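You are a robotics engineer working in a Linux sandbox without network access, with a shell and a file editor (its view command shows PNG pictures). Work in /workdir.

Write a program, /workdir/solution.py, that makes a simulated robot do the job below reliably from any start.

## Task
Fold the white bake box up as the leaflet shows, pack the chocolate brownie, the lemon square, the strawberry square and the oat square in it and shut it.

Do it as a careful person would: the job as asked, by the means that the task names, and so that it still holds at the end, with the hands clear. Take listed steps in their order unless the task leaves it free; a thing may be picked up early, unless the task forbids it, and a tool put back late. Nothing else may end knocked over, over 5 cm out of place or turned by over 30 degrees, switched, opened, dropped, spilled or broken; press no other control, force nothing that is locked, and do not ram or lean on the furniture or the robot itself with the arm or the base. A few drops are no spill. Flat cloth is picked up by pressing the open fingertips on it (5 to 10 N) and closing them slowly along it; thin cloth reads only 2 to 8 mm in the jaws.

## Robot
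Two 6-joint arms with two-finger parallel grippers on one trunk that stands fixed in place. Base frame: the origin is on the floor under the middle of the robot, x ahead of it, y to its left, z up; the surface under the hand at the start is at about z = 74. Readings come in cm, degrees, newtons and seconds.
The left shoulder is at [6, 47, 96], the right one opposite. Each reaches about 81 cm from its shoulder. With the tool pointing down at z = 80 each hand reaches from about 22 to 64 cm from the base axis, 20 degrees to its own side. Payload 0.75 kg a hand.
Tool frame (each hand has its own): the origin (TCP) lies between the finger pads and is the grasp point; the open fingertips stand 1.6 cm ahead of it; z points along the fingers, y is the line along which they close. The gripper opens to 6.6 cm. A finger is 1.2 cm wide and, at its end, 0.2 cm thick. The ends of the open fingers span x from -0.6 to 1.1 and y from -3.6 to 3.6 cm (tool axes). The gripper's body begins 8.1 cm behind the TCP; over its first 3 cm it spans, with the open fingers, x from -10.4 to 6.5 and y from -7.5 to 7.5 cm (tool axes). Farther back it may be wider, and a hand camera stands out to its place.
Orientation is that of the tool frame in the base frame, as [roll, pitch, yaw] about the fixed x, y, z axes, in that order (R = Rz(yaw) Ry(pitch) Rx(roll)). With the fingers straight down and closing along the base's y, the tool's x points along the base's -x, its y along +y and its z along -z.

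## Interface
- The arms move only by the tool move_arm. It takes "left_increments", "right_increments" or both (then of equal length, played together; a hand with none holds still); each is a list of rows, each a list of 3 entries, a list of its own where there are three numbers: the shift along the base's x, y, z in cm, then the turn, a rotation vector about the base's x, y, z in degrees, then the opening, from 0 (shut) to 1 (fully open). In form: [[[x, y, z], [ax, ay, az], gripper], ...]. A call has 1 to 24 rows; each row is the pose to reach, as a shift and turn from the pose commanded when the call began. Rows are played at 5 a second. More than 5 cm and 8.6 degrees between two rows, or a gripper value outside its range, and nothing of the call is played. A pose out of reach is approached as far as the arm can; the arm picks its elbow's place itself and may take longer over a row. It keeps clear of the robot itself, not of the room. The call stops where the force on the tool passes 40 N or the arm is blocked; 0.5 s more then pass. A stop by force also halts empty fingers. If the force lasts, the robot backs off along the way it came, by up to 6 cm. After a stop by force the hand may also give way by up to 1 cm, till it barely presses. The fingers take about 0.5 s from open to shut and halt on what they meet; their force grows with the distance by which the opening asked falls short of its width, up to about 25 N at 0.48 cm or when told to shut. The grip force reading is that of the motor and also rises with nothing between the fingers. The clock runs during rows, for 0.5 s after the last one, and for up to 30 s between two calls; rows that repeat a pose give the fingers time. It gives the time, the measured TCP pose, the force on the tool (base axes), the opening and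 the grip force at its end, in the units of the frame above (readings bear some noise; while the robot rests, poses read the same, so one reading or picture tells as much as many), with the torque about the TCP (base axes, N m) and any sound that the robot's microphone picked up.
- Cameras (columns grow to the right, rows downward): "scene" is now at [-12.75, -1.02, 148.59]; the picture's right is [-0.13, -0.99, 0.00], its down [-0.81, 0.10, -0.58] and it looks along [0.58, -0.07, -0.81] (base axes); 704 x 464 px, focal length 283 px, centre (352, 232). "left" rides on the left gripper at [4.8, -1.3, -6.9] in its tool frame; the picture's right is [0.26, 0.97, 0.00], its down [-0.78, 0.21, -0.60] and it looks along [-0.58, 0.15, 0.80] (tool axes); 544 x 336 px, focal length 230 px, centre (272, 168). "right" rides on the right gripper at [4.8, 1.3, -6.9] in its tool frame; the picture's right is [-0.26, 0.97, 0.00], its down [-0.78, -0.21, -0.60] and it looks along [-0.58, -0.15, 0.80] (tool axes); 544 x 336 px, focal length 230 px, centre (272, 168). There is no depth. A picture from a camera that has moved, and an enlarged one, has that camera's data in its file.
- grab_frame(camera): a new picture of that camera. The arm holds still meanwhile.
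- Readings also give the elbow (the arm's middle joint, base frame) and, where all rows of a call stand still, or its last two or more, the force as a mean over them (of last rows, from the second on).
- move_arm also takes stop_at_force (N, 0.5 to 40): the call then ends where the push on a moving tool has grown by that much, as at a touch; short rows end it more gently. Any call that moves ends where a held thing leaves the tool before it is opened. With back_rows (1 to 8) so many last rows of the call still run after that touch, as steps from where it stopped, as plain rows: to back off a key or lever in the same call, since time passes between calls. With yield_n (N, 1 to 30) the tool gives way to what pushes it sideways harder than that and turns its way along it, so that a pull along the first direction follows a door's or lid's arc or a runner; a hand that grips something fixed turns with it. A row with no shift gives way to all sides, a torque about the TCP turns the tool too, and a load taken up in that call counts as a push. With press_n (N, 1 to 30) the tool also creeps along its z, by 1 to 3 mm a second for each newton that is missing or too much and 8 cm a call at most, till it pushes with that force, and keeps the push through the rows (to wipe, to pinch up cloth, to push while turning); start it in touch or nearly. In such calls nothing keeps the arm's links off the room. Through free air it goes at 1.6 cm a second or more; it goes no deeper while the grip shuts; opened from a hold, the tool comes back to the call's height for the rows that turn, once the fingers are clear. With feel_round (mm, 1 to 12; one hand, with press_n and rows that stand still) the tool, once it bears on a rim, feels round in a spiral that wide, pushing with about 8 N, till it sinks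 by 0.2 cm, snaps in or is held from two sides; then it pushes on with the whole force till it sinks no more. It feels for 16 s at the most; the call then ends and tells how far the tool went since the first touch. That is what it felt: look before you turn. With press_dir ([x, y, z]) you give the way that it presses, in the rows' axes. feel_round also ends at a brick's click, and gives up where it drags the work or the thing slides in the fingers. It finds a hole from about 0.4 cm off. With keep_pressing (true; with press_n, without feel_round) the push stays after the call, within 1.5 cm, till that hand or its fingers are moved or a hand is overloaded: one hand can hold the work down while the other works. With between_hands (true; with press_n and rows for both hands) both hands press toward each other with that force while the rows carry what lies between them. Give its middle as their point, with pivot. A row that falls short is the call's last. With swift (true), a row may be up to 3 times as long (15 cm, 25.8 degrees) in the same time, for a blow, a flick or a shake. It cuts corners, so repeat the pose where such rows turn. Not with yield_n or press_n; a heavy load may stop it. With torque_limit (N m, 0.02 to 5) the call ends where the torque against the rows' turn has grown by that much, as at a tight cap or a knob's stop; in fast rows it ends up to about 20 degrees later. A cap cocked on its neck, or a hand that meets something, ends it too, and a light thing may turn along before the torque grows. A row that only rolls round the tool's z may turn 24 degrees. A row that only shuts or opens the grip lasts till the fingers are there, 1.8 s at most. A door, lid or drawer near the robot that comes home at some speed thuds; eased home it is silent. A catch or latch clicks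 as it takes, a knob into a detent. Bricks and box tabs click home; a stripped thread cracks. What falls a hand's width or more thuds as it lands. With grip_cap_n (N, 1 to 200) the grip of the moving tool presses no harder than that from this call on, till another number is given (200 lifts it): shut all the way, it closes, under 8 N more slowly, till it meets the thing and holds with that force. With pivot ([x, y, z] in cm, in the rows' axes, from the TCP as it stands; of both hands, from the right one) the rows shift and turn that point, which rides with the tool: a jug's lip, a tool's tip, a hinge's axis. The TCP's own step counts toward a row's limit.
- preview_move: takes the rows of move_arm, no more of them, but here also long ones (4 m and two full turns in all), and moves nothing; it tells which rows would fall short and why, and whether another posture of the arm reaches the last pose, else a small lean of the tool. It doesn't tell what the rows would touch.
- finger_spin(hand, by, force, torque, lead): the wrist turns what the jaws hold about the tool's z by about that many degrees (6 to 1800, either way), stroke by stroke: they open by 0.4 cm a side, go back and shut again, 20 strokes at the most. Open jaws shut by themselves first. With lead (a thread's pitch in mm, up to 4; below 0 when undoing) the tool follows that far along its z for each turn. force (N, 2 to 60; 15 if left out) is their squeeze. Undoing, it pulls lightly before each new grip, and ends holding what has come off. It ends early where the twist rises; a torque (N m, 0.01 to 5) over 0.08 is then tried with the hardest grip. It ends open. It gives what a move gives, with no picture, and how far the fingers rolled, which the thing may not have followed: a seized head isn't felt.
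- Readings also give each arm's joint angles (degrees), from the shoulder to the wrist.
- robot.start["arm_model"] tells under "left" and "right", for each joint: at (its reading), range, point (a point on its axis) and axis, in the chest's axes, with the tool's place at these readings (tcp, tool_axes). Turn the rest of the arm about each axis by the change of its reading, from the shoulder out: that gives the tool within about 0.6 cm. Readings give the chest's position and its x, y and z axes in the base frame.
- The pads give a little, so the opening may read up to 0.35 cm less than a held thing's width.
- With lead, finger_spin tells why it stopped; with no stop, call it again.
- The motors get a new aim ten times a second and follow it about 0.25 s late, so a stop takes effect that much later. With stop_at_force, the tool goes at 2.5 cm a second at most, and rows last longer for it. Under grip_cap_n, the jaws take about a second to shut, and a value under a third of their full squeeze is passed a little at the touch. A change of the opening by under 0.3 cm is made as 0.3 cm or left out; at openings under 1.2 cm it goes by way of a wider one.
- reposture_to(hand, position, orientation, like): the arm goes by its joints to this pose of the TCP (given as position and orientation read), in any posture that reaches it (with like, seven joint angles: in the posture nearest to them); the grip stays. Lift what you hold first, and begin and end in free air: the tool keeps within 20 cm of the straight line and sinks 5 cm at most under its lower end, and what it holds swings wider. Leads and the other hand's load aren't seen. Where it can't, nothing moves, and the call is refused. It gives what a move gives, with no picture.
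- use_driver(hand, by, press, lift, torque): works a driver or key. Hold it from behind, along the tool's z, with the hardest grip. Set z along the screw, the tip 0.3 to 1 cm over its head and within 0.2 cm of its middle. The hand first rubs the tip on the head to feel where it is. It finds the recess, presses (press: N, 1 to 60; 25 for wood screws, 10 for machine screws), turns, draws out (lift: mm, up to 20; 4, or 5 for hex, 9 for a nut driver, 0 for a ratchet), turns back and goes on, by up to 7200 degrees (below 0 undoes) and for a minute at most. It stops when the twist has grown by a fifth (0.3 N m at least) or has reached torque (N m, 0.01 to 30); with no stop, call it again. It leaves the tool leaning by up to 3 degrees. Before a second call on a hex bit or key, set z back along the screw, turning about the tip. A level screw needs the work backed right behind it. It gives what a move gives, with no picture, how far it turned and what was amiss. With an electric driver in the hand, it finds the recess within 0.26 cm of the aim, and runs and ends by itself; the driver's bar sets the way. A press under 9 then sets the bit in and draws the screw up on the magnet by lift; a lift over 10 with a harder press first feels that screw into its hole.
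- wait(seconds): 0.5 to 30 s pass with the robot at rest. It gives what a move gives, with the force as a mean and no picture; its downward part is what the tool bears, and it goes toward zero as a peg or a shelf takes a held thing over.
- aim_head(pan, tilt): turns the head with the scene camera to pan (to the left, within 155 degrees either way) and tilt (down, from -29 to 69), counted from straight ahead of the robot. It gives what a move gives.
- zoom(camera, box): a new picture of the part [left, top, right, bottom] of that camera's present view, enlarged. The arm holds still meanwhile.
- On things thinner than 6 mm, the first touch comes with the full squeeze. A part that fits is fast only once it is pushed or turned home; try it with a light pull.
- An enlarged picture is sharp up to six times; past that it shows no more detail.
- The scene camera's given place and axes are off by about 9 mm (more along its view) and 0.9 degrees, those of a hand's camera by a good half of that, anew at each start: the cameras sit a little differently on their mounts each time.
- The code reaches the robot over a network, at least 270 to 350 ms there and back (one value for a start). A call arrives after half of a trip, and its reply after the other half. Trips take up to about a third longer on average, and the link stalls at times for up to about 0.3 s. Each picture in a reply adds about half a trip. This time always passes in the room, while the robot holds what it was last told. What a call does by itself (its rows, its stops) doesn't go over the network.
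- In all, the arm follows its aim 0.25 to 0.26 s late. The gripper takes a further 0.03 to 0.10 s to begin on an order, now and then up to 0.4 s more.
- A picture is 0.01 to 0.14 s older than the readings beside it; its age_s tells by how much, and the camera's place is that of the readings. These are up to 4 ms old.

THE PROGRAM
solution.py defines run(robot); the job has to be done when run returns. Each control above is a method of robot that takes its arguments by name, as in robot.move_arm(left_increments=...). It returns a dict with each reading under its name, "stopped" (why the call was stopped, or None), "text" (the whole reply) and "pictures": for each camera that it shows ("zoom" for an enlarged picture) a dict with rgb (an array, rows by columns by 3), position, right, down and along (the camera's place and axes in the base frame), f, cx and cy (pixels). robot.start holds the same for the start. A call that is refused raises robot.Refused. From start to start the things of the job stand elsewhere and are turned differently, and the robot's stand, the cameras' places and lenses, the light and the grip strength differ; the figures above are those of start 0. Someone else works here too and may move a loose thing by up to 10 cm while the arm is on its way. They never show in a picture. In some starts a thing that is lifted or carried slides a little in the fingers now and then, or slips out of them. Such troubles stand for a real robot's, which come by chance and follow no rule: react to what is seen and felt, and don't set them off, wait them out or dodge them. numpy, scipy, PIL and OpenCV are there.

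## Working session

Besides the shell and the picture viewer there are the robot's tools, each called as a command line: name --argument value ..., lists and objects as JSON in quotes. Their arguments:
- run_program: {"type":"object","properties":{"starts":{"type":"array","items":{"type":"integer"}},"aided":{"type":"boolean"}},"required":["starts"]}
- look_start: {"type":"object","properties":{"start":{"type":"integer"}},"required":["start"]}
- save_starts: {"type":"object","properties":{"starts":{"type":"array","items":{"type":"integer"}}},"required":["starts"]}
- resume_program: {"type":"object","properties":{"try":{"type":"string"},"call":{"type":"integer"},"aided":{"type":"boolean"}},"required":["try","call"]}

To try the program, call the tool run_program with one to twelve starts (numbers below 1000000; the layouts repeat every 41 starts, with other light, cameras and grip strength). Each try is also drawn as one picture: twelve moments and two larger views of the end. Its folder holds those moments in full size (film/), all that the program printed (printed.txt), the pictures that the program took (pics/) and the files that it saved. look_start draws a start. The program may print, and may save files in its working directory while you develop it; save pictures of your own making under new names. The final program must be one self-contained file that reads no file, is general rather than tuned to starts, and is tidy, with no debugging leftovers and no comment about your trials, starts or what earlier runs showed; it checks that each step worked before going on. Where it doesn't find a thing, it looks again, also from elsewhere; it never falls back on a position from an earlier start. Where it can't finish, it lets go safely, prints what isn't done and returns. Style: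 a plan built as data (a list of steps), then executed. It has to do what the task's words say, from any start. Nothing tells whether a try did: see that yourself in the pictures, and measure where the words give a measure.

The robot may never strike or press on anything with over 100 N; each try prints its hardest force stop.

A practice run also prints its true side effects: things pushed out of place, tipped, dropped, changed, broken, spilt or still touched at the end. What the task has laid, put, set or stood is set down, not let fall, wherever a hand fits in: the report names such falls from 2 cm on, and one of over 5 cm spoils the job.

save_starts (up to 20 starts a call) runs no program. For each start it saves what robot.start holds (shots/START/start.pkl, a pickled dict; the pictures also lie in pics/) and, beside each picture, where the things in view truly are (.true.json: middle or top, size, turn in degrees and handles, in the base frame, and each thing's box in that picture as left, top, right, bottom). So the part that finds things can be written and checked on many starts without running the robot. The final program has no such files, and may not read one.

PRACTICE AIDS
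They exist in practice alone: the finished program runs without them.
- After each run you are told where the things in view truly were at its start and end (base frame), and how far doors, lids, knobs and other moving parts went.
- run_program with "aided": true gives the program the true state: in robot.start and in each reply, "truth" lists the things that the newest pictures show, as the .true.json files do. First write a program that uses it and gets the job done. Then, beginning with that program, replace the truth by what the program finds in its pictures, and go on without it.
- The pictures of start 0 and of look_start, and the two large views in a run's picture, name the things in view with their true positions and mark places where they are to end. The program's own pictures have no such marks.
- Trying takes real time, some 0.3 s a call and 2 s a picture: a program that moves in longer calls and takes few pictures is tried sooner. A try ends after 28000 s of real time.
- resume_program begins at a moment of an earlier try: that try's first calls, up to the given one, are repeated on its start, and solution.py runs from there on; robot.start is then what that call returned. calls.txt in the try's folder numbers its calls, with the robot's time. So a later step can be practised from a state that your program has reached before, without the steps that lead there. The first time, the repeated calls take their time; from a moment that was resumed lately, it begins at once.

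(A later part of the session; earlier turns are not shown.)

```bash
cd /workdir; cat src/a_base.py src/b_box.py
```

```text
"""Fold the white bake box, pack the four cakes in it and shut it.

Lengths are in cm, forces in N, joint values and rotation vectors in radians,
all other angles in degrees.
"""
from dataclasses import dataclass, field, replace

import cv2
import numpy as np
from scipy.spatial.transform import Rotation

TABLE = 74.0
UP = np.array([0.0, 0.0, 1.0])


class Trouble(Exception):
    """A step has not worked."""


# --------------------------------------------------------------------------
# Rotations
# --------------------------------------------------------------------------

def unit(v):
    return v / (np.linalg.norm(v, axis=-1, keepdims=True) + 1e-12)


def rotation(vector):
    return Rotation.from_rotvec(vector).as_matrix()


def rotation_vector(R):
    return Rotation.from_matrix(R).as_rotvec()


def turn(axis, degrees):
    return rotation(unit(np.asarray(axis, float)) * np.radians(degrees))


def angle_between(A, B):
    return np.degrees(np.linalg.norm(rotation_vector(A @ B.T)))


def about_y(a):
    c, s = np.cos(a), np.sin(a)
    return np.array([[c, 0, s], [0, 1, 0], [-s, 0, c]])


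def about_z(a):
    c, s = np.cos(a), np.sin(a)
    return np.array([[c, -s, 0], [s, c, 0], [0, 0, 1]])


def heading(degrees):
    return about_z(np.radians(degrees))[:, 0]


def bearing(v):
    return np.degrees(np.arctan2(v[1], v[0]))


def pointing_down(closing):
    """The tool's axes with the fingers straight down and closing along a level direction."""
    return np.column_stack([np.cross(UP, closing), closing, -UP])


def leaning(toward, degrees):
    """The turn that carries the wrist over toward a level direction."""
    return turn(np.cross(UP, toward), degrees)


# --------------------------------------------------------------------------
# The arms
# --------------------------------------------------------------------------

SIDE = {"left": 1, "right": -1}
UPPER_ARM, ELBOW_OFFSET, FOREARM, HAND = 30.585, np.radians(11.23), 30.0, 19.97
JOINT_LOW = np.radians([-175, -104, 2, -175, -105, -175])
JOINT_HIGH = np.radians([175, 70, 178, 175, 126, 175])
FULL_GAP = 6.6


def shoulder(hand):
    return np.array([6.0, 47.0 * SIDE[hand], 96.0])


def chain(hand, q):
    """The TCP, the tool's axes, and each joint's axis and a point on it."""
    s, root = SIDE[hand], shoulder(hand)
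    waist = about_z(-s * q[0])
    elbow = root + waist @ about_y(q[1] + ELBOW_OFFSET)[:, 2] * UPPER_ARM
    forearm = waist @ about_y(q[1] + q[2])
    wrist = elbow + forearm[:, 2] * FOREARM
    rolled = forearm @ about_z(-s * q[3])
    R = rolled @ about_y(q[4]) @ about_z(-s * q[5])
    axes = np.array([-s * UP, waist[:, 1], waist[:, 1], -s * forearm[:, 2], rolled[:, 1], -s * R[:, 2]])
    return wrist + R[:, 2] * HAND, R, axes, np.array([root, root, elbow, wrist, wrist, wrist])


def forward(hand, q):
    return chain(hand, q)[:2]


def inverse(hand, p, R, near=np.array([0, 0, 0, 0, 1.5, 0])):
    """The joint values for a tool pose, with the elbow up and the wrist nearest to a posture."""
    s, d = SIDE[hand], p - R[:, 2] * HAND - shoulder(hand)
    span = np.clip(np.linalg.norm(d), 1.0, UPPER_ARM + FOREARM - 1e-3)
    slope = np.arctan2(np.hypot(d[0], d[1]), d[2])
    q1 = -s * np.arctan2(d[1], d[0])
    q2 = slope - np.arccos((UPPER_ARM ** 2 + span ** 2 - FOREARM ** 2) / (2 * UPPER_ARM * span)) - ELBOW_OFFSET
    q3 = slope + np.arccos((FOREARM ** 2 + span ** 2 - UPPER_ARM ** 2) / (2 * FOREARM * span)) - q2
    M = (about_z(-s * q1) @ about_y(q2 + q3)).T @ R
    bend, roll, spin = np.arccos(np.clip(M[2, 2], -1, 1)), np.arctan2(M[1, 2], M[0, 2]), np.arctan2(M[2, 1], -M[2, 0])
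    wrists = np.array([[-s * roll, bend, -s * spin], [-s * (roll + np.pi), -bend, -s * (spin + np.pi)]])
    change = (wrists - near[3:] + np.pi) % (2 * np.pi) - np.pi
    return np.r_[q1, q2, q3, near[3:] + change[np.argmin(np.abs(change).sum(1))]]


def gravity_torques(hand, q):
    """What the links' weight puts on each joint, in N m."""
    tcp, _, axes, points = chain(hand, q)
    root, elbow, wrist = points[1:4]
    links = [(0.79, root + 0.7 * (elbow - root), 2), (0.32, elbow + 0.35 * (wrist - elbow), 3),
             (0.41, elbow + 0.83 * (wrist - elbow), 4), (0.115, wrist + 0.23 * (tcp - wrist), 5),
             (0.6, wrist + 0.65 * (tcp - wrist), 6)]
    torques = np.zeros(6)
    for mass, middle, joints in links:
        torques[:joints] -= 0.0981 * mass * np.cross(axes, middle - points)[:joints, 2]
    return torques


def fingertip(side, width):
    """A fingertip (side -1 or 1), or the point between them (0), in the tool's frame."""
    return np.array([0.25, side * width / 2, 1.6])


def hand_spheres(hand, width):
    """Balls (x, y, z, radius) that fill the gripper above its fingers, in the tool's frame."""
    balls = [(0, y, -9.8, 2.5) for y in (-5.4, -2.7, 0, 2.7, 5.4)]
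    balls += [(0.2, s * (width / 2 + 1.3), -5.6, 2.4) for s in (-1, 1)]
    balls += [(0, 0, -13, 4), (0, 0, -16.5, 3.6), (0, 0, -20, 3.8), (-7.8, 0, -10.6, 3.2), (-4.2, 0, -12.5, 2.4),
              (5.0, -1.3 * SIDE[hand], -7.4, 1.8)]
    return np.array(balls, float)


def finger_spheres(width):
    return np.array([(0.25, s * (width / 2 + 0.5 * r), z, r) for s in (-1, 1)
                     for z, r in ((1.0, 0.6), (-0.2, 1.0), (-1.7, 1.5), (-3.4, 2.0))])


def arm_spheres(hand, q, width):
    """Balls that fill a whole arm, in the base frame; the fingers' eight come first."""
    tcp, R, _, points = chain(hand, q)
    balls = np.vstack([finger_spheres(width), hand_spheres(hand, width)])
    balls[:, :3] = balls[:, :3] @ R.T + tcp
    links = [np.c_[np.linspace(a, b, 8), np.full(8, r)] for a, b, r in ((*points[2:4], 4.0), (*points[1:3], 5.0))]
    return np.vstack([balls, *links])


# --------------------------------------------------------------------------
# The box: x runs across it, y from its front to the lid, the origin lies
# under the middle of its floor
# --------------------------------------------------------------------------

CARD = 0.3


@dataclass
class Panel:
    """A part of the flat blank."""
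    parent: str     # the panel that it hangs on
    crease: tuple   # the middle of that crease
    out: tuple      # the way from the crease to the panel's far edge
    outline: list
    cut: list       # which sides of the outline are cut edges

    def __post_init__(self):
        self.crease, self.out = np.array([*self.crease, 0.0]), np.array([*self.out, 0.0])
        self.outline = np.array(self.outline, float)
        self.axis = np.cross(self.out, UP)
        self.length = ((self.outline - self.crease[:2]) @ self.out[:2]).max()
        self.hull = cv2.convexHull(np.float32(self.outline))[:, 0].astype(float)


def blank_panels():
    def whole(half):
        return half + [(-x, y) for x, y in half[::-1]]

    inner = [(7.9, -14.25), (7.65, -18.9), (6.2, -18.9), (6.0, -19.2), (3.0, -19.2), (2.8, -18.9)]
    panels = {
        "floor": Panel(None, (0, 0), (0, 1), whole([(8.15, -8.65), (8.15, 8.65)]), []),
        "front wall": Panel("floor", (0, -8.65), (0, -1), whole([(8.3, -8.65), (8.3, -13.55)]), [0, 2]),
        "wall top": Panel("front wall", (0, -13.55), (0, -1), whole([(7.9, -13.55), (7.9, -14.25)]), []),
        "inner wall": Panel("wall top", (0, -14.25), (0, -1), whole(inner), [0, 1, 3, 5, 7, 9, 10]),
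        "back wall": Panel("floor", (0, 8.65), (0, 1), whole([(8.15, 8.65), (8.15, 13.65)]), [0, 2]),
        "lid": Panel("back wall", (0, 13.65), (0, 1), whole([(7.75, 13.65), (7.75, 29.95)]), []),
        "lid flap": Panel("lid", (0, 29.95), (0, 1), whole([(7.25, 29.95), (6.05, 34.05)]), [0, 1, 2]),
    }
    side = [(8.15, -8.4), (13, -8.4), (13, 8.4), (8.15, 8.4)]
    front_ear = [(8.5, -8.4), (8.5, -14.25), (11.9, -14.25), (12.85, -12.2), (12.85, -8.4)]
    back_ear = [(8.5, 8.4), (8.5, 14.1), (11.9, 14.1), (12.85, 12.1), (12.85, 8.4)]
    wing = [(7.75, 14.3), (8.6, 14.4), (9.3, 14.9), (10.3, 15.9), (11.8, 18.8), (11.8, 27.7), (7.75, 29.3)]
    for name, s in (("left", -1), ("right", 1)):
        flip = np.array([s, 1])
        panels[f"{name} side"] = Panel("floor", (8.15 * s, 0), (s, 0), side * flip, [1])
        panels[f"{name} front ear"] = Panel(f"{name} side", (10.7 * s, -8.4), (0, -1), front_ear * flip, [0, 1, 2, 3])
        panels[f"{name} back ear"] = Panel(f"{name} side", (10.7 * s, 8.4), (0, 1), back_ear * flip, [0, 1, 2, 3])
        panels[f"{name} lid wing"] = Panel("lid", (7.75 * s, 23.2), (s, 0), wing * flip, [2, 3, 4, 5])
    return panels


def cut_edge_points(spacing=0.35):
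    """Points along the blank's cut edges and slots: place, outward direction and panel number."""
    points = []
    for number, panel in enumerate(PANELS.values()):
        for k in panel.cut:
            a, b = panel.outline[k], panel.outline[(k + 1) % len(panel.outline)]
            length = np.linalg.norm(b - a)
            out = np.array([b[1] - a[1], a[0] - b[0]]) / length
            out *= np.sign(out @ (a - panel.outline.mean(0)))
            for u in np.linspace(0.2, length - 0.2, max(2, int(length / spacing))):
                points.append((*(a + (b - a) * u / length), 0, *out, 0, number))
    for x in np.arange(3.0, 6.1, spacing):
        points += [(s * x, y, 0, 0, out, 0, 0) for s in (-1, 1) for y, out in ((-7.7, -1), (-8.15, 1))]
    points = np.array(points)
    return points[:, :3], points[:, 3:6], points[:, 6].astype(int)


def lineage(name):
    return [name] + lineage(PANELS[name].parent) if name else []


PANELS = blank_panels()
NUMBER = {name: k for k, name in enumerate(PANELS)}
CARRIES = np.array([[other in lineage(name) for other in PANELS] for name in PANELS])
EDGE_POINT, EDGE_OUT, EDGE_PANEL = cut_edge_points()


def panel_frames(folds):
    """Each panel's turn and shift from the flat blank's mid-plane into the box's frame."""
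    R, t = np.tile(np.eye(3), (len(PANELS), 1, 1)), np.tile(UP * CARD / 2, (len(PANELS), 1))
    bends = rotation(np.array([p.axis for p in PANELS.values()]) * np.radians(folds)[:, None])
    for k, panel in enumerate(PANELS.values()):
        if panel.parent:
            j = NUMBER[panel.parent]
            R[k], t[k] = R[j] @ bends[k], t[j] + R[j] @ (panel.crease - bends[k] @ panel.crease)
    return R, t


def hidden_by_panels(points, owners, eye, frames):
    hidden = np.zeros(len(points), bool)
    for k, (panel, R, t) in enumerate(zip(PANELS.values(), *frames)):
        a, b = (eye - t) @ R, (points - t) @ R
        crossing = np.flatnonzero((a[2] * b[:, 2] < 0) & (owners != k))
        at = a[:2] + (b[crossing, :2] - a[:2]) * (a[2] / (a[2] - b[crossing, 2]))[:, None]
        along, offset = np.roll(panel.hull, -1, 0) - panel.hull, at[:, None] - panel.hull
        hidden[crossing] |= (along[:, 0] * offset[..., 1] > along[:, 1] * offset[..., 0]).all(1)
    return hidden
```

```bash
cd /workdir; cat src/d_rig.py src/e_work.py
```

```text
# --------------------------------------------------------------------------
# Moving the arms
# --------------------------------------------------------------------------

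STIFFNESS = np.array([43, 265, 227, 10.4, 37, 10.4])   # of the joints, N m per radian
FRICTION = np.array([0.14, 0.3, 0.47, 0.2, 0.22, 0.13])  # how far they lag, degrees
SAG = np.array([0, 0.2, 0.12, 0.8, 0.75, 0])           # degrees per N m of weight


@dataclass
class Pose:
    """Where a fingertip (side -1 or 1) or the point between the two (0) is to be."""
    tip: np.ndarray
    R: np.ndarray
    gap: float = FULL_GAP   # the opening that is asked for
    side: int = 0
    width: float = None     # the opening to expect, where the fingers meet something
    push: np.ndarray = field(default_factory=lambda: np.zeros(3))

    @property
    def opening(self):
        return self.gap if self.width is None else self.width

    @property
    def tcp(self):
        return self.tip - self.R @ fingertip(self.side, self.opening)

    def but(self, **changes):
        return replace(self, **changes)

    def shifted(self, by):
        return replace(self, tip=self.tip + by)

    def toward(self, goal, share):
        """The pose that share of the way to the goal; the goal's fingertip goes straight."""
        def blend(a, b):
            return a + (b - a) * share

        start = self.tcp + self.R @ fingertip(goal.side, self.opening)
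        gap = blend(self.gap, goal.gap) if self.gap and goal.gap else goal.gap
        return Pose(blend(start, goal.tip), rotation(rotation_vector(goal.R @ self.R.T) * share) @ self.R, gap,
                    goal.side, blend(self.opening, goal.opening), blend(self.push, goal.push))


class Arm:
    """One arm's readings and commands. Commands lead the wanted pose by what the joints lag and sag."""

    def __init__(self, hand, sight, reply):
        self.hand, self.sight = hand, sight
        self.direction, self.trim = np.zeros(6, int), np.zeros((3, 6))
        self.read(reply)
        self.anchor(FULL_GAP)

    def read(self, reply):
        R = Rotation.from_euler("xyz", reply[f"{self.hand}_orientation"], degrees=True).as_matrix()
        joints = np.radians(np.delete(reply[f"{self.hand}_joint angles"], 2))
        self.q_read = inverse(self.hand, np.array(reply[f"{self.hand}_position"]), R, joints)
        self.width, self.grip = reply[f"{self.hand}_width"], reply[f"{self.hand}_gripper_force"]

    @property
    def q(self):
        return self.q_read + self.sight.offsets(self.hand)

    def now(self, side=0):
        tcp, R = forward(self.hand, self.q)
        return Pose(tcp + R @ fingertip(side, self.width), R, self.width, side)

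    def anchor(self, gap):
        """Start anew from where the arm stands, when its last command is not known."""
        self.wanted, self.q_wanted, self.adrift = self.now().but(gap=gap, width=self.width), self.q, True
        self.command = forward(self.hand, self.q_read)

    def command_for(self, pose):
        """The TCP pose to command next in order to come to a pose."""
        q = inverse(self.hand, pose.tcp, pose.R, self.q_wanted)
        self.direction = np.where(abs(q - self.q_wanted) > 2e-4, np.sign(q - self.q_wanted), self.direction).astype(int)
        self.wanted, self.q_wanted = pose, q
        weight, (_, _, axes, points) = gravity_torques(self.hand, q), chain(self.hand, q)
        lag = FRICTION + [0, 0.13 * abs(weight[1]), 0, 0, 0, 0]
        unloaded = max(0.0, 1 - np.linalg.norm(pose.push) / 12)
        lead = unloaded * (np.radians(lag * self.direction) + self.trim[self.direction + 1, range(6)])
        lead -= np.radians(SAG * weight)
        lead += np.cross(axes, (pose.tip - points) / 100) @ pose.push / STIFFNESS
        return forward(self.hand, q - self.sight.offsets(self.hand) + lead)

    def learn(self, q_before):
        """After a move through free air, correct the lead by a part of what was missed."""
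        moved = abs(self.q - q_before) > np.radians(1.0)
        self.trim[self.direction + 1, range(6)] += 0.4 * moved * np.clip(self.q_wanted - self.q, -0.01, 0.01)


class Rig:
    """The robot's controls, in true coordinates."""

    def __init__(self, robot):
        self.robot, self.sight, self.reply = robot, Sight(), robot.start
        self.arms = {hand: Arm(hand, self.sight, robot.start) for hand in SIDE}

    def take(self, reply):
        self.reply = reply
        for arm in self.arms.values():
            arm.read(reply)
        return reply

    def shot(self, hand=None):
        camera = hand or "scene"
        return Shot(self.robot.grab_frame(camera=camera)["pictures"][camera], hand, self.arms)

    def close_up(self, overview, points):
        """An enlarged scene picture that shows these points."""
        R, p = self.sight.camera(overview)
        uv, size = overview.pixels((points - p) @ R), np.array(overview.grey.shape[::-1])
        half = size * min(0.5, max(((uv.max(0) - uv.min(0)) / 2 + 6) / size))
        middle = np.clip((uv.max(0) + uv.min(0)) / 2, half, size - half)
        reply = self.robot.zoom(camera="scene", box=[*(middle - half), *(middle + half)])
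        return Shot(reply["pictures"]["zoom"], None, self.arms)

    def settle(self, hand):
        """Make an arm's commanded pose known again. It has to be in free air."""
        arm = self.arms[hand]
        if arm.adrift:
            p, R = forward(hand, arm.q_read)
            angles = Rotation.from_matrix(R).as_euler("xyz", degrees=True)
            self.take(self.robot.reposture_to(hand=hand, position=list(p), orientation=list(angles),
                                              like=self.reply[f"{hand}_joint angles"]))
            arm.anchor(arm.wanted.gap)
            arm.command, arm.adrift = (p, R), False

    def move(self, paths, step=2.5, spin=6.0, hold=1, free=False, **options):
        """Take one or both hands through lists of poses, by at most step (cm) and spin (degrees) a row."""
        arms = [self.arms[hand] for hand in paths]
        before, rows = [arm.q for arm in arms], [[(*arm.command, None) for arm in arms]]
        for goals in zip(*paths.values()):
            starts = [arm.wanted for arm in arms]
            count = max(max(np.linalg.norm(a.tcp - b.tcp) / step, angle_between(a.R, b.R) / spin,
                            abs(a.opening - b.opening) / (2 * step), 0.1) for a, b in zip(starts, goals))
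            for share in np.linspace(0, 1, int(np.ceil(count)) + 1)[1:]:
                poses = [a.toward(b, share) for a, b in zip(starts, goals)]
                rows += self.split(rows[-1], [(*arm.command_for(pose), pose.gap) for arm, pose in zip(arms, poses)])
            for arm, goal in zip(arms, goals):
                arm.wanted = goal
        rows = rows[1:] + rows[-1:] * hold
        for first in range(0, len(rows), 24):
            self.play(arms, rows[first:first + 24], options)
        if free:
            for arm, q in zip(arms, before):
                arm.learn(q)

    @staticmethod
    def split(last, row):
        """Rows that lead on to the given one within the limits of a row."""
        count = int(np.ceil(max(max(np.linalg.norm(b[0] - a[0]) / 4.9, angle_between(a[1], b[1]) / 8.4, 0.1)
                                for a, b in zip(last, row))))
        return [[(a[0] + (b[0] - a[0]) * u, rotation(rotation_vector(b[1] @ a[1].T) * u) @ a[1], b[2])
                 for a, b in zip(last, row)] for u in np.linspace(0, 1, count + 1)[1:]]

    def play(self, arms, rows, options):
        increments = {}
        for arm, own in zip(arms, zip(*rows)):
            p0, R0 = arm.command
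            increments[f"{arm.hand}_increments"] = [
                [list(p - p0), list(np.degrees(rotation_vector(R @ R0.T))), float(np.clip(gap / FULL_GAP, 0, 1))]
                for p, R, gap in own]
            arm.command = own[-1][:2]
        reply = self.take(self.robot.move_arm(**increments, **options))
        if reply["stopped"] or "as far as" in reply["text"]:
            for arm, (_, _, gap) in zip(arms, rows[-1]):
                arm.anchor(gap)
            raise Trouble(f"a move ended early ({reply['stopped'] or 'out of reach'})")


# --------------------------------------------------------------------------
# The bench
# --------------------------------------------------------------------------

PLATFORM_FRONT, PLATFORM_TOP = 16.5, 83.3
REST = {hand: Pose(np.array([24.0, 58.0 * s, 101.0]), pointing_down(heading(90 + 32 * s)), FULL_GAP)
        for hand, s in SIDE.items()}


def posture(hand, pose):
    """The joint values for a pose, with the hand not flipped over."""
    q = inverse(hand, pose.tcp, pose.R, np.array([0, 0, 0, 0, 9.0, 0]) * 0 + [0, 0, 0, 0, 1.5, 0])
    if q[4] < 0:
        q[3:] = (np.array([q[3] + np.pi, -q[4], q[5] + np.pi]) + np.pi) % (2 * np.pi) - np.pi
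    return q


def slack(hand, pose):
    """How far (degrees) the arm stays from its joints' ends and from a straight wrist in a pose."""
    q = posture(hand, pose)
    if np.linalg.norm(forward(hand, q)[0] - pose.tcp) > 0.05:
        return -30.0
    return np.degrees(min(*(q - JOINT_LOW), *(JOINT_HIGH - q), q[2] - 0.4, q[4] - 0.25, 2.0 - abs(q[3])))


class Bench:
    def __init__(self, robot):
        self.rig = Rig(robot)
        self.sight, self.arms = self.rig.sight, self.rig.arms
        self.overview = None

    # ---- the box's frame

    def axes(self):
        return about_z(np.radians(self.sight.place[2]))

    def at(self, x, y, z=0.0):
        return np.array([*self.sight.place[:2], TABLE]) + self.axes() @ [x, y, z]

    def way(self, x, y):
        return self.axes() @ [x, y, 0.0]

    def corners(self):
        return np.array([self.at(*(R @ [*corner, 0] + t)) for panel, R, t in
                         zip(PANELS.values(), *panel_frames(self.sight.folds)) for corner in panel.hull])

    # ---- moving

    def move(self, hand, *poses, **options):
        self.rig.move({hand: poses}, **options)

    def travel(self, hand, goal, height=10.0):
        """Go up, over by the joints and down to a pose."""
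        arm = self.arms[hand]
        start = arm.wanted.but(push=np.zeros(3))
        top = max(TABLE + height, min(start.tip[2], goal.tip[2]))
        start, over = (pose.shifted(UP * max(0.0, top - pose.tip[2])) for pose in (start, goal))
        if arm.adrift:
            self.move(hand, start)
            self.rig.settle(hand)
        a, b = inverse(hand, start.tcp, start.R, arm.q_wanted), posture(hand, over)
        path = []
        for share in np.linspace(0, 1, int(np.degrees(abs(b - a).max()) / 6) + 2):
            tcp, R = forward(hand, a + (b - a) * share)
            tip = tcp + R @ fingertip(0, 0)
            tip[2] = max(tip[2], min(top, start.tip[2], over.tip[2]))
            path.append(Pose(tip, R, goal.gap if share > 0.3 else start.gap))
        self.move(hand, *path, goal, step=4.5, spin=8.0, hold=2, free=True)

    # ---- looking

    def look(self, hand=None):
        shot = self.rig.shot(hand) if hand else self.rig.close_up(self.overview, self.corners())
        self.last_shot = shot
        return self.sight.see(shot)

    def find_box(self):
        self.rig.take(self.rig.robot.aim_head(pan=0, tilt=52))
        for hand in SIDE:
            self.travel(hand, REST[hand], 24)
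        self.overview = self.rig.shot()
        self.sight.search(self.overview)
        if not self.look():
            raise Trouble("the box was not found")

    def viewpoints(self, hand, count):
        """Varied poses from which a hand's camera sees much of the blank's outline."""
        lens = Shot(self.rig.robot.start["pictures"][hand], hand, {h: Arm(h, self.sight, self.rig.robot.start) for h in SIDE})
        edges = np.array([self.at(*point) for point in EDGE_POINT])
        random, poses = np.random.default_rng(1), []
        for _ in range(4000):
            R = leaning(heading(random.uniform(0, 360)), random.uniform(0, 35)) @ pointing_down(heading(random.uniform(0, 360)))
            pose = Pose(np.array([random.uniform(24, 48), random.uniform(-25, 55), TABLE + random.uniform(7, 17)]), R)
            seen = ((edges - pose.tcp) @ R - lens.p) @ lens.R
            uv = lens.pixels(seen)
            shown = (uv > 10).all(1) & (uv < [534, 115]).all(1) & (seen[:, 2] < 40)
            if shown.sum() < 110 or slack(hand, pose) < 6:
                continue
            balls = arm_spheres(hand, posture(hand, pose), FULL_GAP)
            if (balls[:, 0] + balls[:, 3]).max() < 54 and (balls[:21, 0] - balls[:21, 3]).min() > PLATFORM_FRONT + 2:
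                poses.append(pose)
        joints = np.array([posture(hand, pose) for pose in poses]) * [3, 2, 2, 1.5, 1.5, 1]
        chosen = [0]
        while len(chosen) < min(count, len(poses)):
            chosen.append(np.argmax(np.linalg.norm(joints[:, None] - joints[chosen], axis=2).min(1)))
        return [poses[k] for k in sorted(chosen, key=lambda k: joints[k, 5])]

    def calibrate(self):
        """Learn the arms' and cameras' errors from views of the flat blank."""
        shots, fresh = [self.last_shot], Sight()
        fresh.expect_place(self.sight.place, 2.0)
        for hand in SIDE:
            for pose in self.viewpoints(hand, 10):
                self.travel(hand, pose, 12)
                if self.look(hand):
                    shots.append(self.last_shot)
            self.travel(hand, REST[hand], 24)
        self.sight.x, self.sight.P, _ = fresh.refine(shots, self.sight.x)
```

```bash
cd /workdir; cat src/f_fold.py src/dev.py exp.py mk.sh last.sh mock.py
```

```text
# --------------------------------------------------------------------------
# Folding
# --------------------------------------------------------------------------

SPRING_BACK = 19.0


def best_closing(hand, along, poses_for):
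    """Of the two ways round that the fingers can close along a line, the one that suits the arm."""
    return max((along, -along), key=lambda c: min(slack(hand, pose) for pose in poses_for(c)))


def crease(bench, name):
    """A flat-lying crease: its middle on the card's face, and the way out to the panel's edge."""
    panel = PANELS[name]
    return bench.at(*panel.crease[:2], CARD), bench.way(*panel.out[:2])


def lever(bench, hand, name, roll=42.0, press=22.0, squeeze=6.0, close_to=None):
    """Stand one finger beside a crease, pinch the panel's edge with the other and roll the hand over."""
    arm, angle, length = bench.arms[hand], bench.sight.fold(name), PANELS[name].length
    reach, rise = length * heading(angle)[:2]
    inset = min(2.4, FULL_GAP - reach - 0.65)

    def poses(closing):
        middle, out = crease(bench, name)
        stand = Pose(middle - out * inset, leaning(-out, -2.6 if angle < 5 else 0) @ pointing_down(closing),
                     FULL_GAP, -int(np.sign(closing @ out)))
        return stand, stand.but(R=leaning(-out, roll) @ pointing_down(closing))

    sign = np.sign(best_closing(hand, crease(bench, name)[1], poses) @ crease(bench, name)[1])
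    bench.travel(hand, poses(sign * crease(bench, name)[1])[0].shifted(UP * 6), 7)
    ok = bench.look(hand)
    out = crease(bench, name)[1]
    stand, rolled = poses(sign * out)
    bench.move(hand, stand.shifted(UP * 1.5), stand.shifted(UP * 0.1), step=0.8, free=False)
    bench.move(hand, stand.but(push=-press * UP), step=0.5, hold=2)
    stand = stand.but(tip=np.r_[arm.now(stand.side).tip[:2], stand.tip[2]], push=-press * UP, gap=reach + inset - 0.8, width=reach + inset)
    bench.move(hand, stand, step=0.1, hold=5, grip_cap_n=squeeze)
    state(bench, f'pinch {ok}', hand)
    inset = arm.width - reach
    lift = np.degrees(np.arctan2(rise, arm.width))

    def rolled(a):
        way = np.radians(lift + a)
        width = (inset * np.cos(way) + np.sqrt(length ** 2 - (inset * np.sin(way)) ** 2)) * np.cos(np.radians(lift))
        return stand.but(R=leaning(-out, a) @ pointing_down(sign * out), width=width, gap=width - 0.6)

    for part in (np.linspace(4, 20, 3), np.linspace(26, roll, 3)):
        bench.move(hand, *map(rolled, part), spin=1.5)
        state(bench, f'roll {part[-1]}', hand)
    for w in close_to or ():
        bench.move(hand, arm.wanted.but(gap=w, width=w), step=0.15, hold=2, grip_cap_n=15)
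        state(bench, f'close {w}', hand)
    if close_to:
        bench.move(hand, arm.wanted.but(gap=3.5, width=3.5), step=0.2)
        bench.move(hand, arm.wanted.but(R=pointing_down(sign * out), gap=4.5, width=4.5), spin=4)
    else:
        gap = min(FULL_GAP, arm.width + 1.0)
        bench.move(hand, arm.wanted.but(gap=gap, width=gap), step=0.2, hold=2)
    bench.move(hand, arm.wanted.but(push=0 * UP, tip=arm.wanted.tip + UP * 0.5), step=1)
    bench.move(hand, arm.wanted.shifted(UP * 5))
    state(bench, 'up', hand)


def bend(bench, hand, name, target):
    """Take a raised panel by its faces and bend it past the target, so that it springs back to it."""
    arm, angle, length = bench.arms[hand], bench.sight.fold(name), PANELS[name].length
    middle, out = crease(bench, name)
    middle = middle - UP * CARD / 2

    def held(closing, a):
        R = leaning(-out, a - 90) @ pointing_down(closing)
        return Pose(middle - R[:, 2] * 1.0, R, 0, width=CARD)

    closing = best_closing(hand, out, lambda c: [held(c, 85), held(c, target + SPRING_BACK)])
    start = held(closing, max(angle, 75))
    gap = 2 * length * abs(np.sin(np.radians(max(angle, 75) - angle))) + 2.0
    start = start.but(gap=gap, width=None)
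    bench.travel(hand, start.shifted(-start.R[:, 2] * 6), 7)
    bench.move(hand, start, step=1.5)
    state(bench, 'astride', hand)
    bench.move(hand, start.but(gap=0, width=CARD), step=0.3, hold=4, grip_cap_n=8)
    state(bench, 'clamp', hand)
    bench.move(hand, held(closing, target + SPRING_BACK), spin=3, hold=2)
    state(bench, 'bent', hand)
    bench.move(hand, held(closing, target), spin=3, hold=1)
    state(bench, 'back', hand)
    bench.move(hand, arm.wanted.but(gap=2.0, width=2.0), step=0.3)
    bench.move(hand, arm.wanted.shifted(UP * 6))
    state(bench, 'free', hand)

import pickle, builtins, os
np.set_printoptions(precision=2,suppress=True,linewidth=170)
_log=open('log.txt','w')
def log(*a,**k): builtins.print(*a,**k,file=_log,flush=True)
class Spy:
    def __init__(s,robot,n=0): s.r=robot; s.n=n; s.start=robot.start; s.Refused=robot.Refused; s.truth={}; s.note(robot.start)
    def note(s,r):
        for t in r.get('truth',[]): s.truth[t['name'].replace('white bake box','').strip() or 'box']=t
    def __getattr__(s,k):
        def f(**a):
            r=getattr(s.r,k)(**a); s.n+=k!='preview_move'; s.note(r)
            ex=[l for l in r['text'].split('\n') if not l.startswith(('time','left_','right_','chest','head','left joints','right joints'))]
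            if ex and k not in('grab_frame','zoom'): log('  !!',s.n,' '.join(ex)[:200])
            return r
        return f
AB=lambda k:''.join(w[0] for w in k.split()) if k!='lid' else k
def tangles(B): return {k:t['now'] for k,t in B.rig.robot.truth.items() if 'now' in t}
def state(B,tag='',h=None):
    T=B.rig.robot.truth; b=T.get('box'); s=''
    if h:
        a=B.arms[h]; n=a.now(a.wanted.side); RB=B.axes()
        s='tip%s e%s w%.2f g%.0f F%s'%((n.tip-B.at(0,0))@RB,(n.tcp-a.wanted.tcp)@RB,a.width,a.grip,(np.array(B.rig.reply[h+'_ft_force'])@RB).round(0))
    if b: s+=' box%s%s'%((np.r_[b['centre'][:2],b['yaw']]-B.sight.place).round(1),' z%.1f t%d'%(b['centre'][2],b['tilt']) if b['tilt'] or b['centre'][2]>74.25 else '')
    now={AB(k):round(v) for k,v in tangles(B).items()}; old=getattr(B,'_old',{}); B._old=now
    log(B.rig.robot.n,tag,s,' '.join('%s=%d'%(k,v) for k,v in now.items() if v!=old.get(k,0)))
def cheat(B,place=False):
    for k,v in tangles(B).items(): B.sight.expect_fold(k,v,.3)
def save(B,name):
    r=B.rig.robot; B.rig.robot=None; rep=B.rig.reply; B.rig.reply={k:v for k,v in rep.items() if k!='pictures'}
    D=dict(B={k:v for k,v in vars(B).items() if k not in('rig','sight','arms','overview','last_shot') and not callable(v)},sight=vars(B.sight),arms={h:{k:(vars(v) if k=='wanted' else v) for k,v in vars(a).items() if k!='sight'} for h,a in B.arms.items()},overview=vars(B.overview),n=r.n,truth=r.truth)
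    pickle.dump(D,open(name+'.pkl','wb')); B.rig.robot=r; log('SAVED',name,'call',r.n)
def restore(B,path):
    D=pickle.load(open('/workdir/runs/'+path+'.pkl','rb')); vars(B).update(D['B']); vars(B.sight).update(D['sight'])
    for h,a in D['arms'].items(): vars(B.arms[h]).update(a); B.arms[h].wanted=Pose(**a['wanted'])
    B.overview=Shot.__new__(Shot); vars(B.overview).update(D['overview']); B.rig.robot.n=D['n']; B.rig.robot.truth={**D['truth'],**B.rig.robot.truth}
def run(robot):
    B=Bench(Spy(robot)); restore(B,'018_start8/sides'); h='left'
    def rest():
        B.travel(h,REST[h],24); cheat(B); B.sight.expect_place(B.sight.place,1); ok=B.look(); state(B,f'look {ok} {B.last_shot.found}')
    for name in('right side','right side'):
        lever(B,h,name); cheat(B); B.sight.expect_place(B.sight.place,.5)
    lever(B,h,'left side',close_to=(3.4,2.6,1.9,1.3)); rest()
    save(B,'sides')
#!/bin/bash
cd /workdir; cat src/[a-z]_*.py src/dev.py ${1:-exp.py} > solution.py; python3 -m py_compile solution.py
#!/bin/bash
d=$(ls -dt /workdir/runs/* | head -1); echo $d; cat $d/log.txt; tail -5 $d/printed.txt
"""kinematic stand-in for dry runs: python3 mock.py [start] [ckpt]"""
import sys,os,json,pickle,numpy as np,cv2,gc
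n=sys.argv[1] if len(sys.argv)>1 else '8'
os.makedirs('/tmp/mock',exist_ok=True); src=open('/workdir/solution.py').read(); os.chdir('/tmp/mock')
import types; M=types.ModuleType('sol'); sys.modules['sol']=M; exec(compile(src,'/workdir/solution.py','exec'),M.__dict__)
LIM=[]
class Robot:
    class Refused(Exception): pass
    def __init__(s):
        s.start=pickle.load(open(f'/workdir/shots/{n}/start.pkl','rb')); T=json.load(open(f'/workdir/shots/{n}/pics/000_scene.true.json'))['things']
        s.start['truth']=T; b=T[0]; s.place=[*b['centre'][:2],b['yaw']]; S=M.Sight(); s.arms={h:M.Arm(h,S,s.start) for h in M.SIDE}
        s.lens={h:M.Shot(s.start['pictures'][h],h,s.arms) for h in M.SIDE}; s.pose={h:M.forward(h,a.q_read) for h,a in s.arms.items()}; s.q={h:a.q_read for h,a in s.arms.items()}; s.g={h:1 for h in M.SIDE}; s.first=True; s.B=None
    def bench(s):
        if s.B is None:
            s.B=[o for o in gc.get_objects() if isinstance(o,M.Bench)][0]
        return s.B
    def reply(s):
        r=dict(stopped=None,text='time')
        for h,(p,R) in s.pose.items():
            q=s.q[h]=M.inverse(h,p,R,s.q[h])
            if (q<M.JOINT_LOW).any() or (q>M.JOINT_HIGH).any(): LIM.append((s.B.rig.robot.n,h,np.degrees(q).round()))
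            r.update({h+'_position':list(p),h+'_orientation':list(M.Rotation.from_matrix(R).as_euler('xyz',degrees=True)),h+'_joint angles':list(np.degrees(np.insert(q,2,0))),h+'_width':s.g[h]*6.6,h+'_gripper_force':0,h+'_ft_force':[0,0,0]})
        return r
    def move_arm(s,**k):
        s.bench()
        for h in M.SIDE:
            rows=k.get(h+'_increments')
            if rows:
                assert len(rows)<=24; p,R=s.pose[h]
                for d,a,g in rows: s.pose[h]=(p+d,M.rotation(np.radians(a))@R); s.g[h]=g; r=s.reply()
        return r
    def reposture_to(s,hand,position,orientation,like=None): s.pose[hand]=(np.array(position),M.Rotation.from_euler('xyz',orientation,degrees=True).as_matrix()); return s.reply()
    def aim_head(s,**k): s.bench(); return s.reply()
    def wait(s,**k): return s.reply()
    def render(s,pic,W,H,R,p):
        B=s.bench(); known=B.sight.place.any(); place=B.sight.place if known else s.place; im=np.full((H,W,3),60,np.uint8); RB=M.about_z(np.radians(place[2]))
        R0,p0=R,p; hand=pic.get('hand'); R,p=B.sight.camera(M.Shot(dict(pic,rgb=im,position=p,right=R[:,0],down=R[:,1],along=R[:,2]),hand,B.arms))
        for pan,Rp,t in zip(M.PANELS.values(),*M.panel_frames(B.sight.folds)):
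            X=(np.c_[pan.outline,np.full(len(pan.outline),.15)]@Rp.T+t)@RB.T+[*place[:2],74]; d=(X-p)@R
            if d[:,2].min()>.5: cv2.fillPoly(im,[np.int32((d[:,:2]/d[:,2:]*pic['f']+[pic['cx']-.5,pic['cy']-.5])*16)],(220,220,220),cv2.LINE_AA,4)
        return dict(pic,rgb=im,position=p0,right=R0[:,0],down=R0[:,1],along=R0[:,2])
    def grab_frame(s,camera):
        pic=s.start['pictures'][camera]
        if camera=='scene': return dict(text='',pictures={camera:s.render(pic,704,464,np.array([pic['right'],pic['down'],pic['along']]).T,np.array(pic['position']))})
        p,R=s.pose[camera]; L=s.lens[camera]; return dict(text='',pictures={camera:s.render(dict(pic,hand=camera),544,336,R@L.R,p+R@L.p)})
    def zoom(s,camera,box):
        pic=s.start['pictures']['scene']; k=704/(box[2]-box[0]); z=dict(pic,f=pic['f']*k,cx=(pic['cx']-box[0])*k,cy=(pic['cy']-box[1])*k)
        return dict(text='',pictures={'zoom':s.render(z,704,464,np.array([pic['right'],pic['down'],pic['along']]).T,np.array(pic['position']))})
M.Sight.see=(lambda f:lambda S,sh:(setattr(sh,'found',(0,0)),True)[1] if len(sys.argv)<3 else f(S,sh))(M.Sight.see)
R=Robot()
def rs(B,p,f=M.restore):
    f(B,p)
    for h,a in B.arms.items(): R.pose[h]=a.command; R.q[h]=a.q_read
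M.restore=rs
M.run(R); print('mock ok; limit rows',len(LIM),LIM[:1],sorted({l[0] for l in LIM})[:12])
```

resume_program --try "018_start8" --call 128 --aided true

```text
start 8: the program crashed; ended at 439 s after 33 calls; force stops 1, the hardest at 46 N; side effects: bake box is still touched; bake box left side is still touched; picture: runs/020_start8/film.png
truly, at the start (base frame, cm): white bake box middle [40.4, 20.9, 74.1], turned -14.0 degrees; chocolate brownie middle [62.3, -30.2, 76.2], turned 37.0 degrees; white bake box inside top [40.4, 21.1, 74.3], turned -14.0 degrees; lemon square middle [57.0, -23.9, 76.2], turned 30.0 degrees; strawberry square middle [53.0, -16.6, 76.2], turned 36.0 degrees; oat square middle [47.8, -10.3, 76.2], turned 32.0 degrees; white bake box front wall middle [37.8, 10.1, 74.1], turned to -0.0 degrees (shut 90.0, open 0.0); white bake box wall top middle [37.1, 7.4, 74.1], turned to -0.0 degrees (shut 90.0, open 0.0); white bake box left front ear middle [27.4, 12.5, 74.1], turned to -0.0 degrees (shut 90.0, open 0.0); white bake box inner wall middle [36.5, 4.7, 74.1], turned to 0.0 degrees (shut 90.0, open 0.0); white bake box left side middle [30.1, 23.4, 74.1], turned to 0.0 degrees (shut 90.0, open 0.0); white bake box right front ear middle [48.1, 7.5, 74.1], turned to -0.0 degrees (shut 90.0, open 0.0); slate board middle [55.0, -20.2, 74.6], turned 34.0 degrees; white bake box right side middle [50.7, 18.4, 74.1], turned to 0.0 degrees (shut 90.0, open 0.0); white bake box back wall middle [43.0, 31.7, 74.1], turned to -0.0 degrees (shut 90.0, open 0.0); white bake box left back ear middle [32.7, 34.2, 74.1], turned to 0.0 degrees (shut 90.0, open 0.0)
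truly, at the end (base frame, cm): white bake box middle [38.4, 22.7, 74.1], turned -17.0 degrees; chocolate brownie middle [62.3, -30.2, 76.2], turned 37.0 degrees; white bake box inside top [38.4, 22.8, 74.3], turned -17.0 degrees; lemon square middle [57.0, -23.9, 76.2], turned 30.0 degrees; strawberry square middle [53.0, -16.6, 76.2], turned 36.0 degrees; oat square middle [47.8, -10.3, 76.2], turned 32.0 degrees; white bake box left side middle [31.8, 24.7, 76.3], turned to 121.1 degrees (shut 90.0, open 0.0); white bake box left front ear middle [28.4, 14.0, 76.3], turned to -0.9 degrees (shut 90.0, open 0.0); white bake box left back ear middle [35.1, 35.3, 76.3], turned to -0.9 degrees (shut 90.0, open 0.0); white bake box front wall middle [35.0, 12.0, 74.1], turned to 0.0 degrees (shut 90.0, open 0.0); white bake box back wall middle [41.7, 33.3, 74.1], turned to -0.0 degrees (shut 90.0, open 0.0); white bake box wall top middle [34.2, 9.4, 74.1], turned to -0.0 degrees (shut 90.0, open 0.0); white bake box right side middle [48.5, 19.5, 74.3], turned to 2.4 degrees (shut 90.0, open 0.0); white bake box inner wall middle [33.4, 6.8, 74.2], turned to 0.0 degrees (shut 90.0, open 0.0); white bake box right front ear middle [45.1, 8.7, 74.3], turned to 0.1 degrees (shut 90.0, open 0.0); white bake box right back ear middle [51.8, 30.0, 74.3], turned to 0.1 degrees (shut 90.0, open 0.0)
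truly, parts that move: white bake box front wall turns from 90 (shut) to 0 (open) degrees: -0 at the start, -0 to 0.2 on the way, 0 at the end; white bake box wall top turns from 90 (shut) to 0 (open) degrees: -0 at the start, -0 to -0 on the way, -0 at the end; white bake box left front ear turns from 90 (shut) to 0 (open) degrees: -0 at the start, -3.1 to -0 on the way, -0.9 at the end; white bake box inner wall turns from 90 (shut) to 0 (open) degrees: 0 at the start, 0 to 0 on the way, 0 at the end; white bake box left side turns from 90 (shut) to 0 (open) degrees: 0 at the start, 0 to 136.2 on the way, 121.1 at the end; white bake box right front ear turns from 90 (shut) to 0 (open) degrees: -0 at the start, -0 to 0.1 on the way, 0.1 at the end; white bake box right side turns from 90 (shut) to 0 (open) degrees: 0 at the start, 0 to 2.4 on the way, 2.4 at the end; white bake box back wall turns from 90 (shut) to 0 (open) degrees: -0 at the start, -0 to 0.1 on the way, -0 at the end
Traceback (most recent call last):
  File "solution.py", line 928, in run
    lever(B,h,'left side',close_to=(3.4,2.6,1.9,1.3)); rest()
    ~~~~~^^^^^^^^^^^^^^^^^^^^^^^^^^^^^^^^^^^^^^^^^^^^
  File "solution.py", line 850, in lever
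    bench.move(hand, arm.wanted.but(gap=3.5, width=3.5), step=0.2)
    ~~~~~~~~~~^^^^^^^^^^^^^^^^^^^^^^^^^^^^^^^^^^^^^^^^^^^^^^^^^^^^
  File "solution.py", line 725, in move
    self.rig.move({hand: poses}, **options)
    ~~~~~~~~~~~~~^^^^^^^^^^^^^^^^^^^^^^^^^^
  File "solution.py", line 648, in move
    self.play(arms, rows[first:first + 24], options)
    ~~~~~~~~~^^^^^^^^^^^^^^^^^^^^^^^^^^^^^^^^^^^^^^^
  File "solution.py", line 673, in play
    raise Trouble(f"a move ended early ({reply['stopped'] or 'out of reach'})")
<run_path>.Trouble: a move ended early (stopped in row 2 (left hand): the force on the tool passed its limit at 46 N (the readings are from after the stop); the commanded pose is now the measured one)
```

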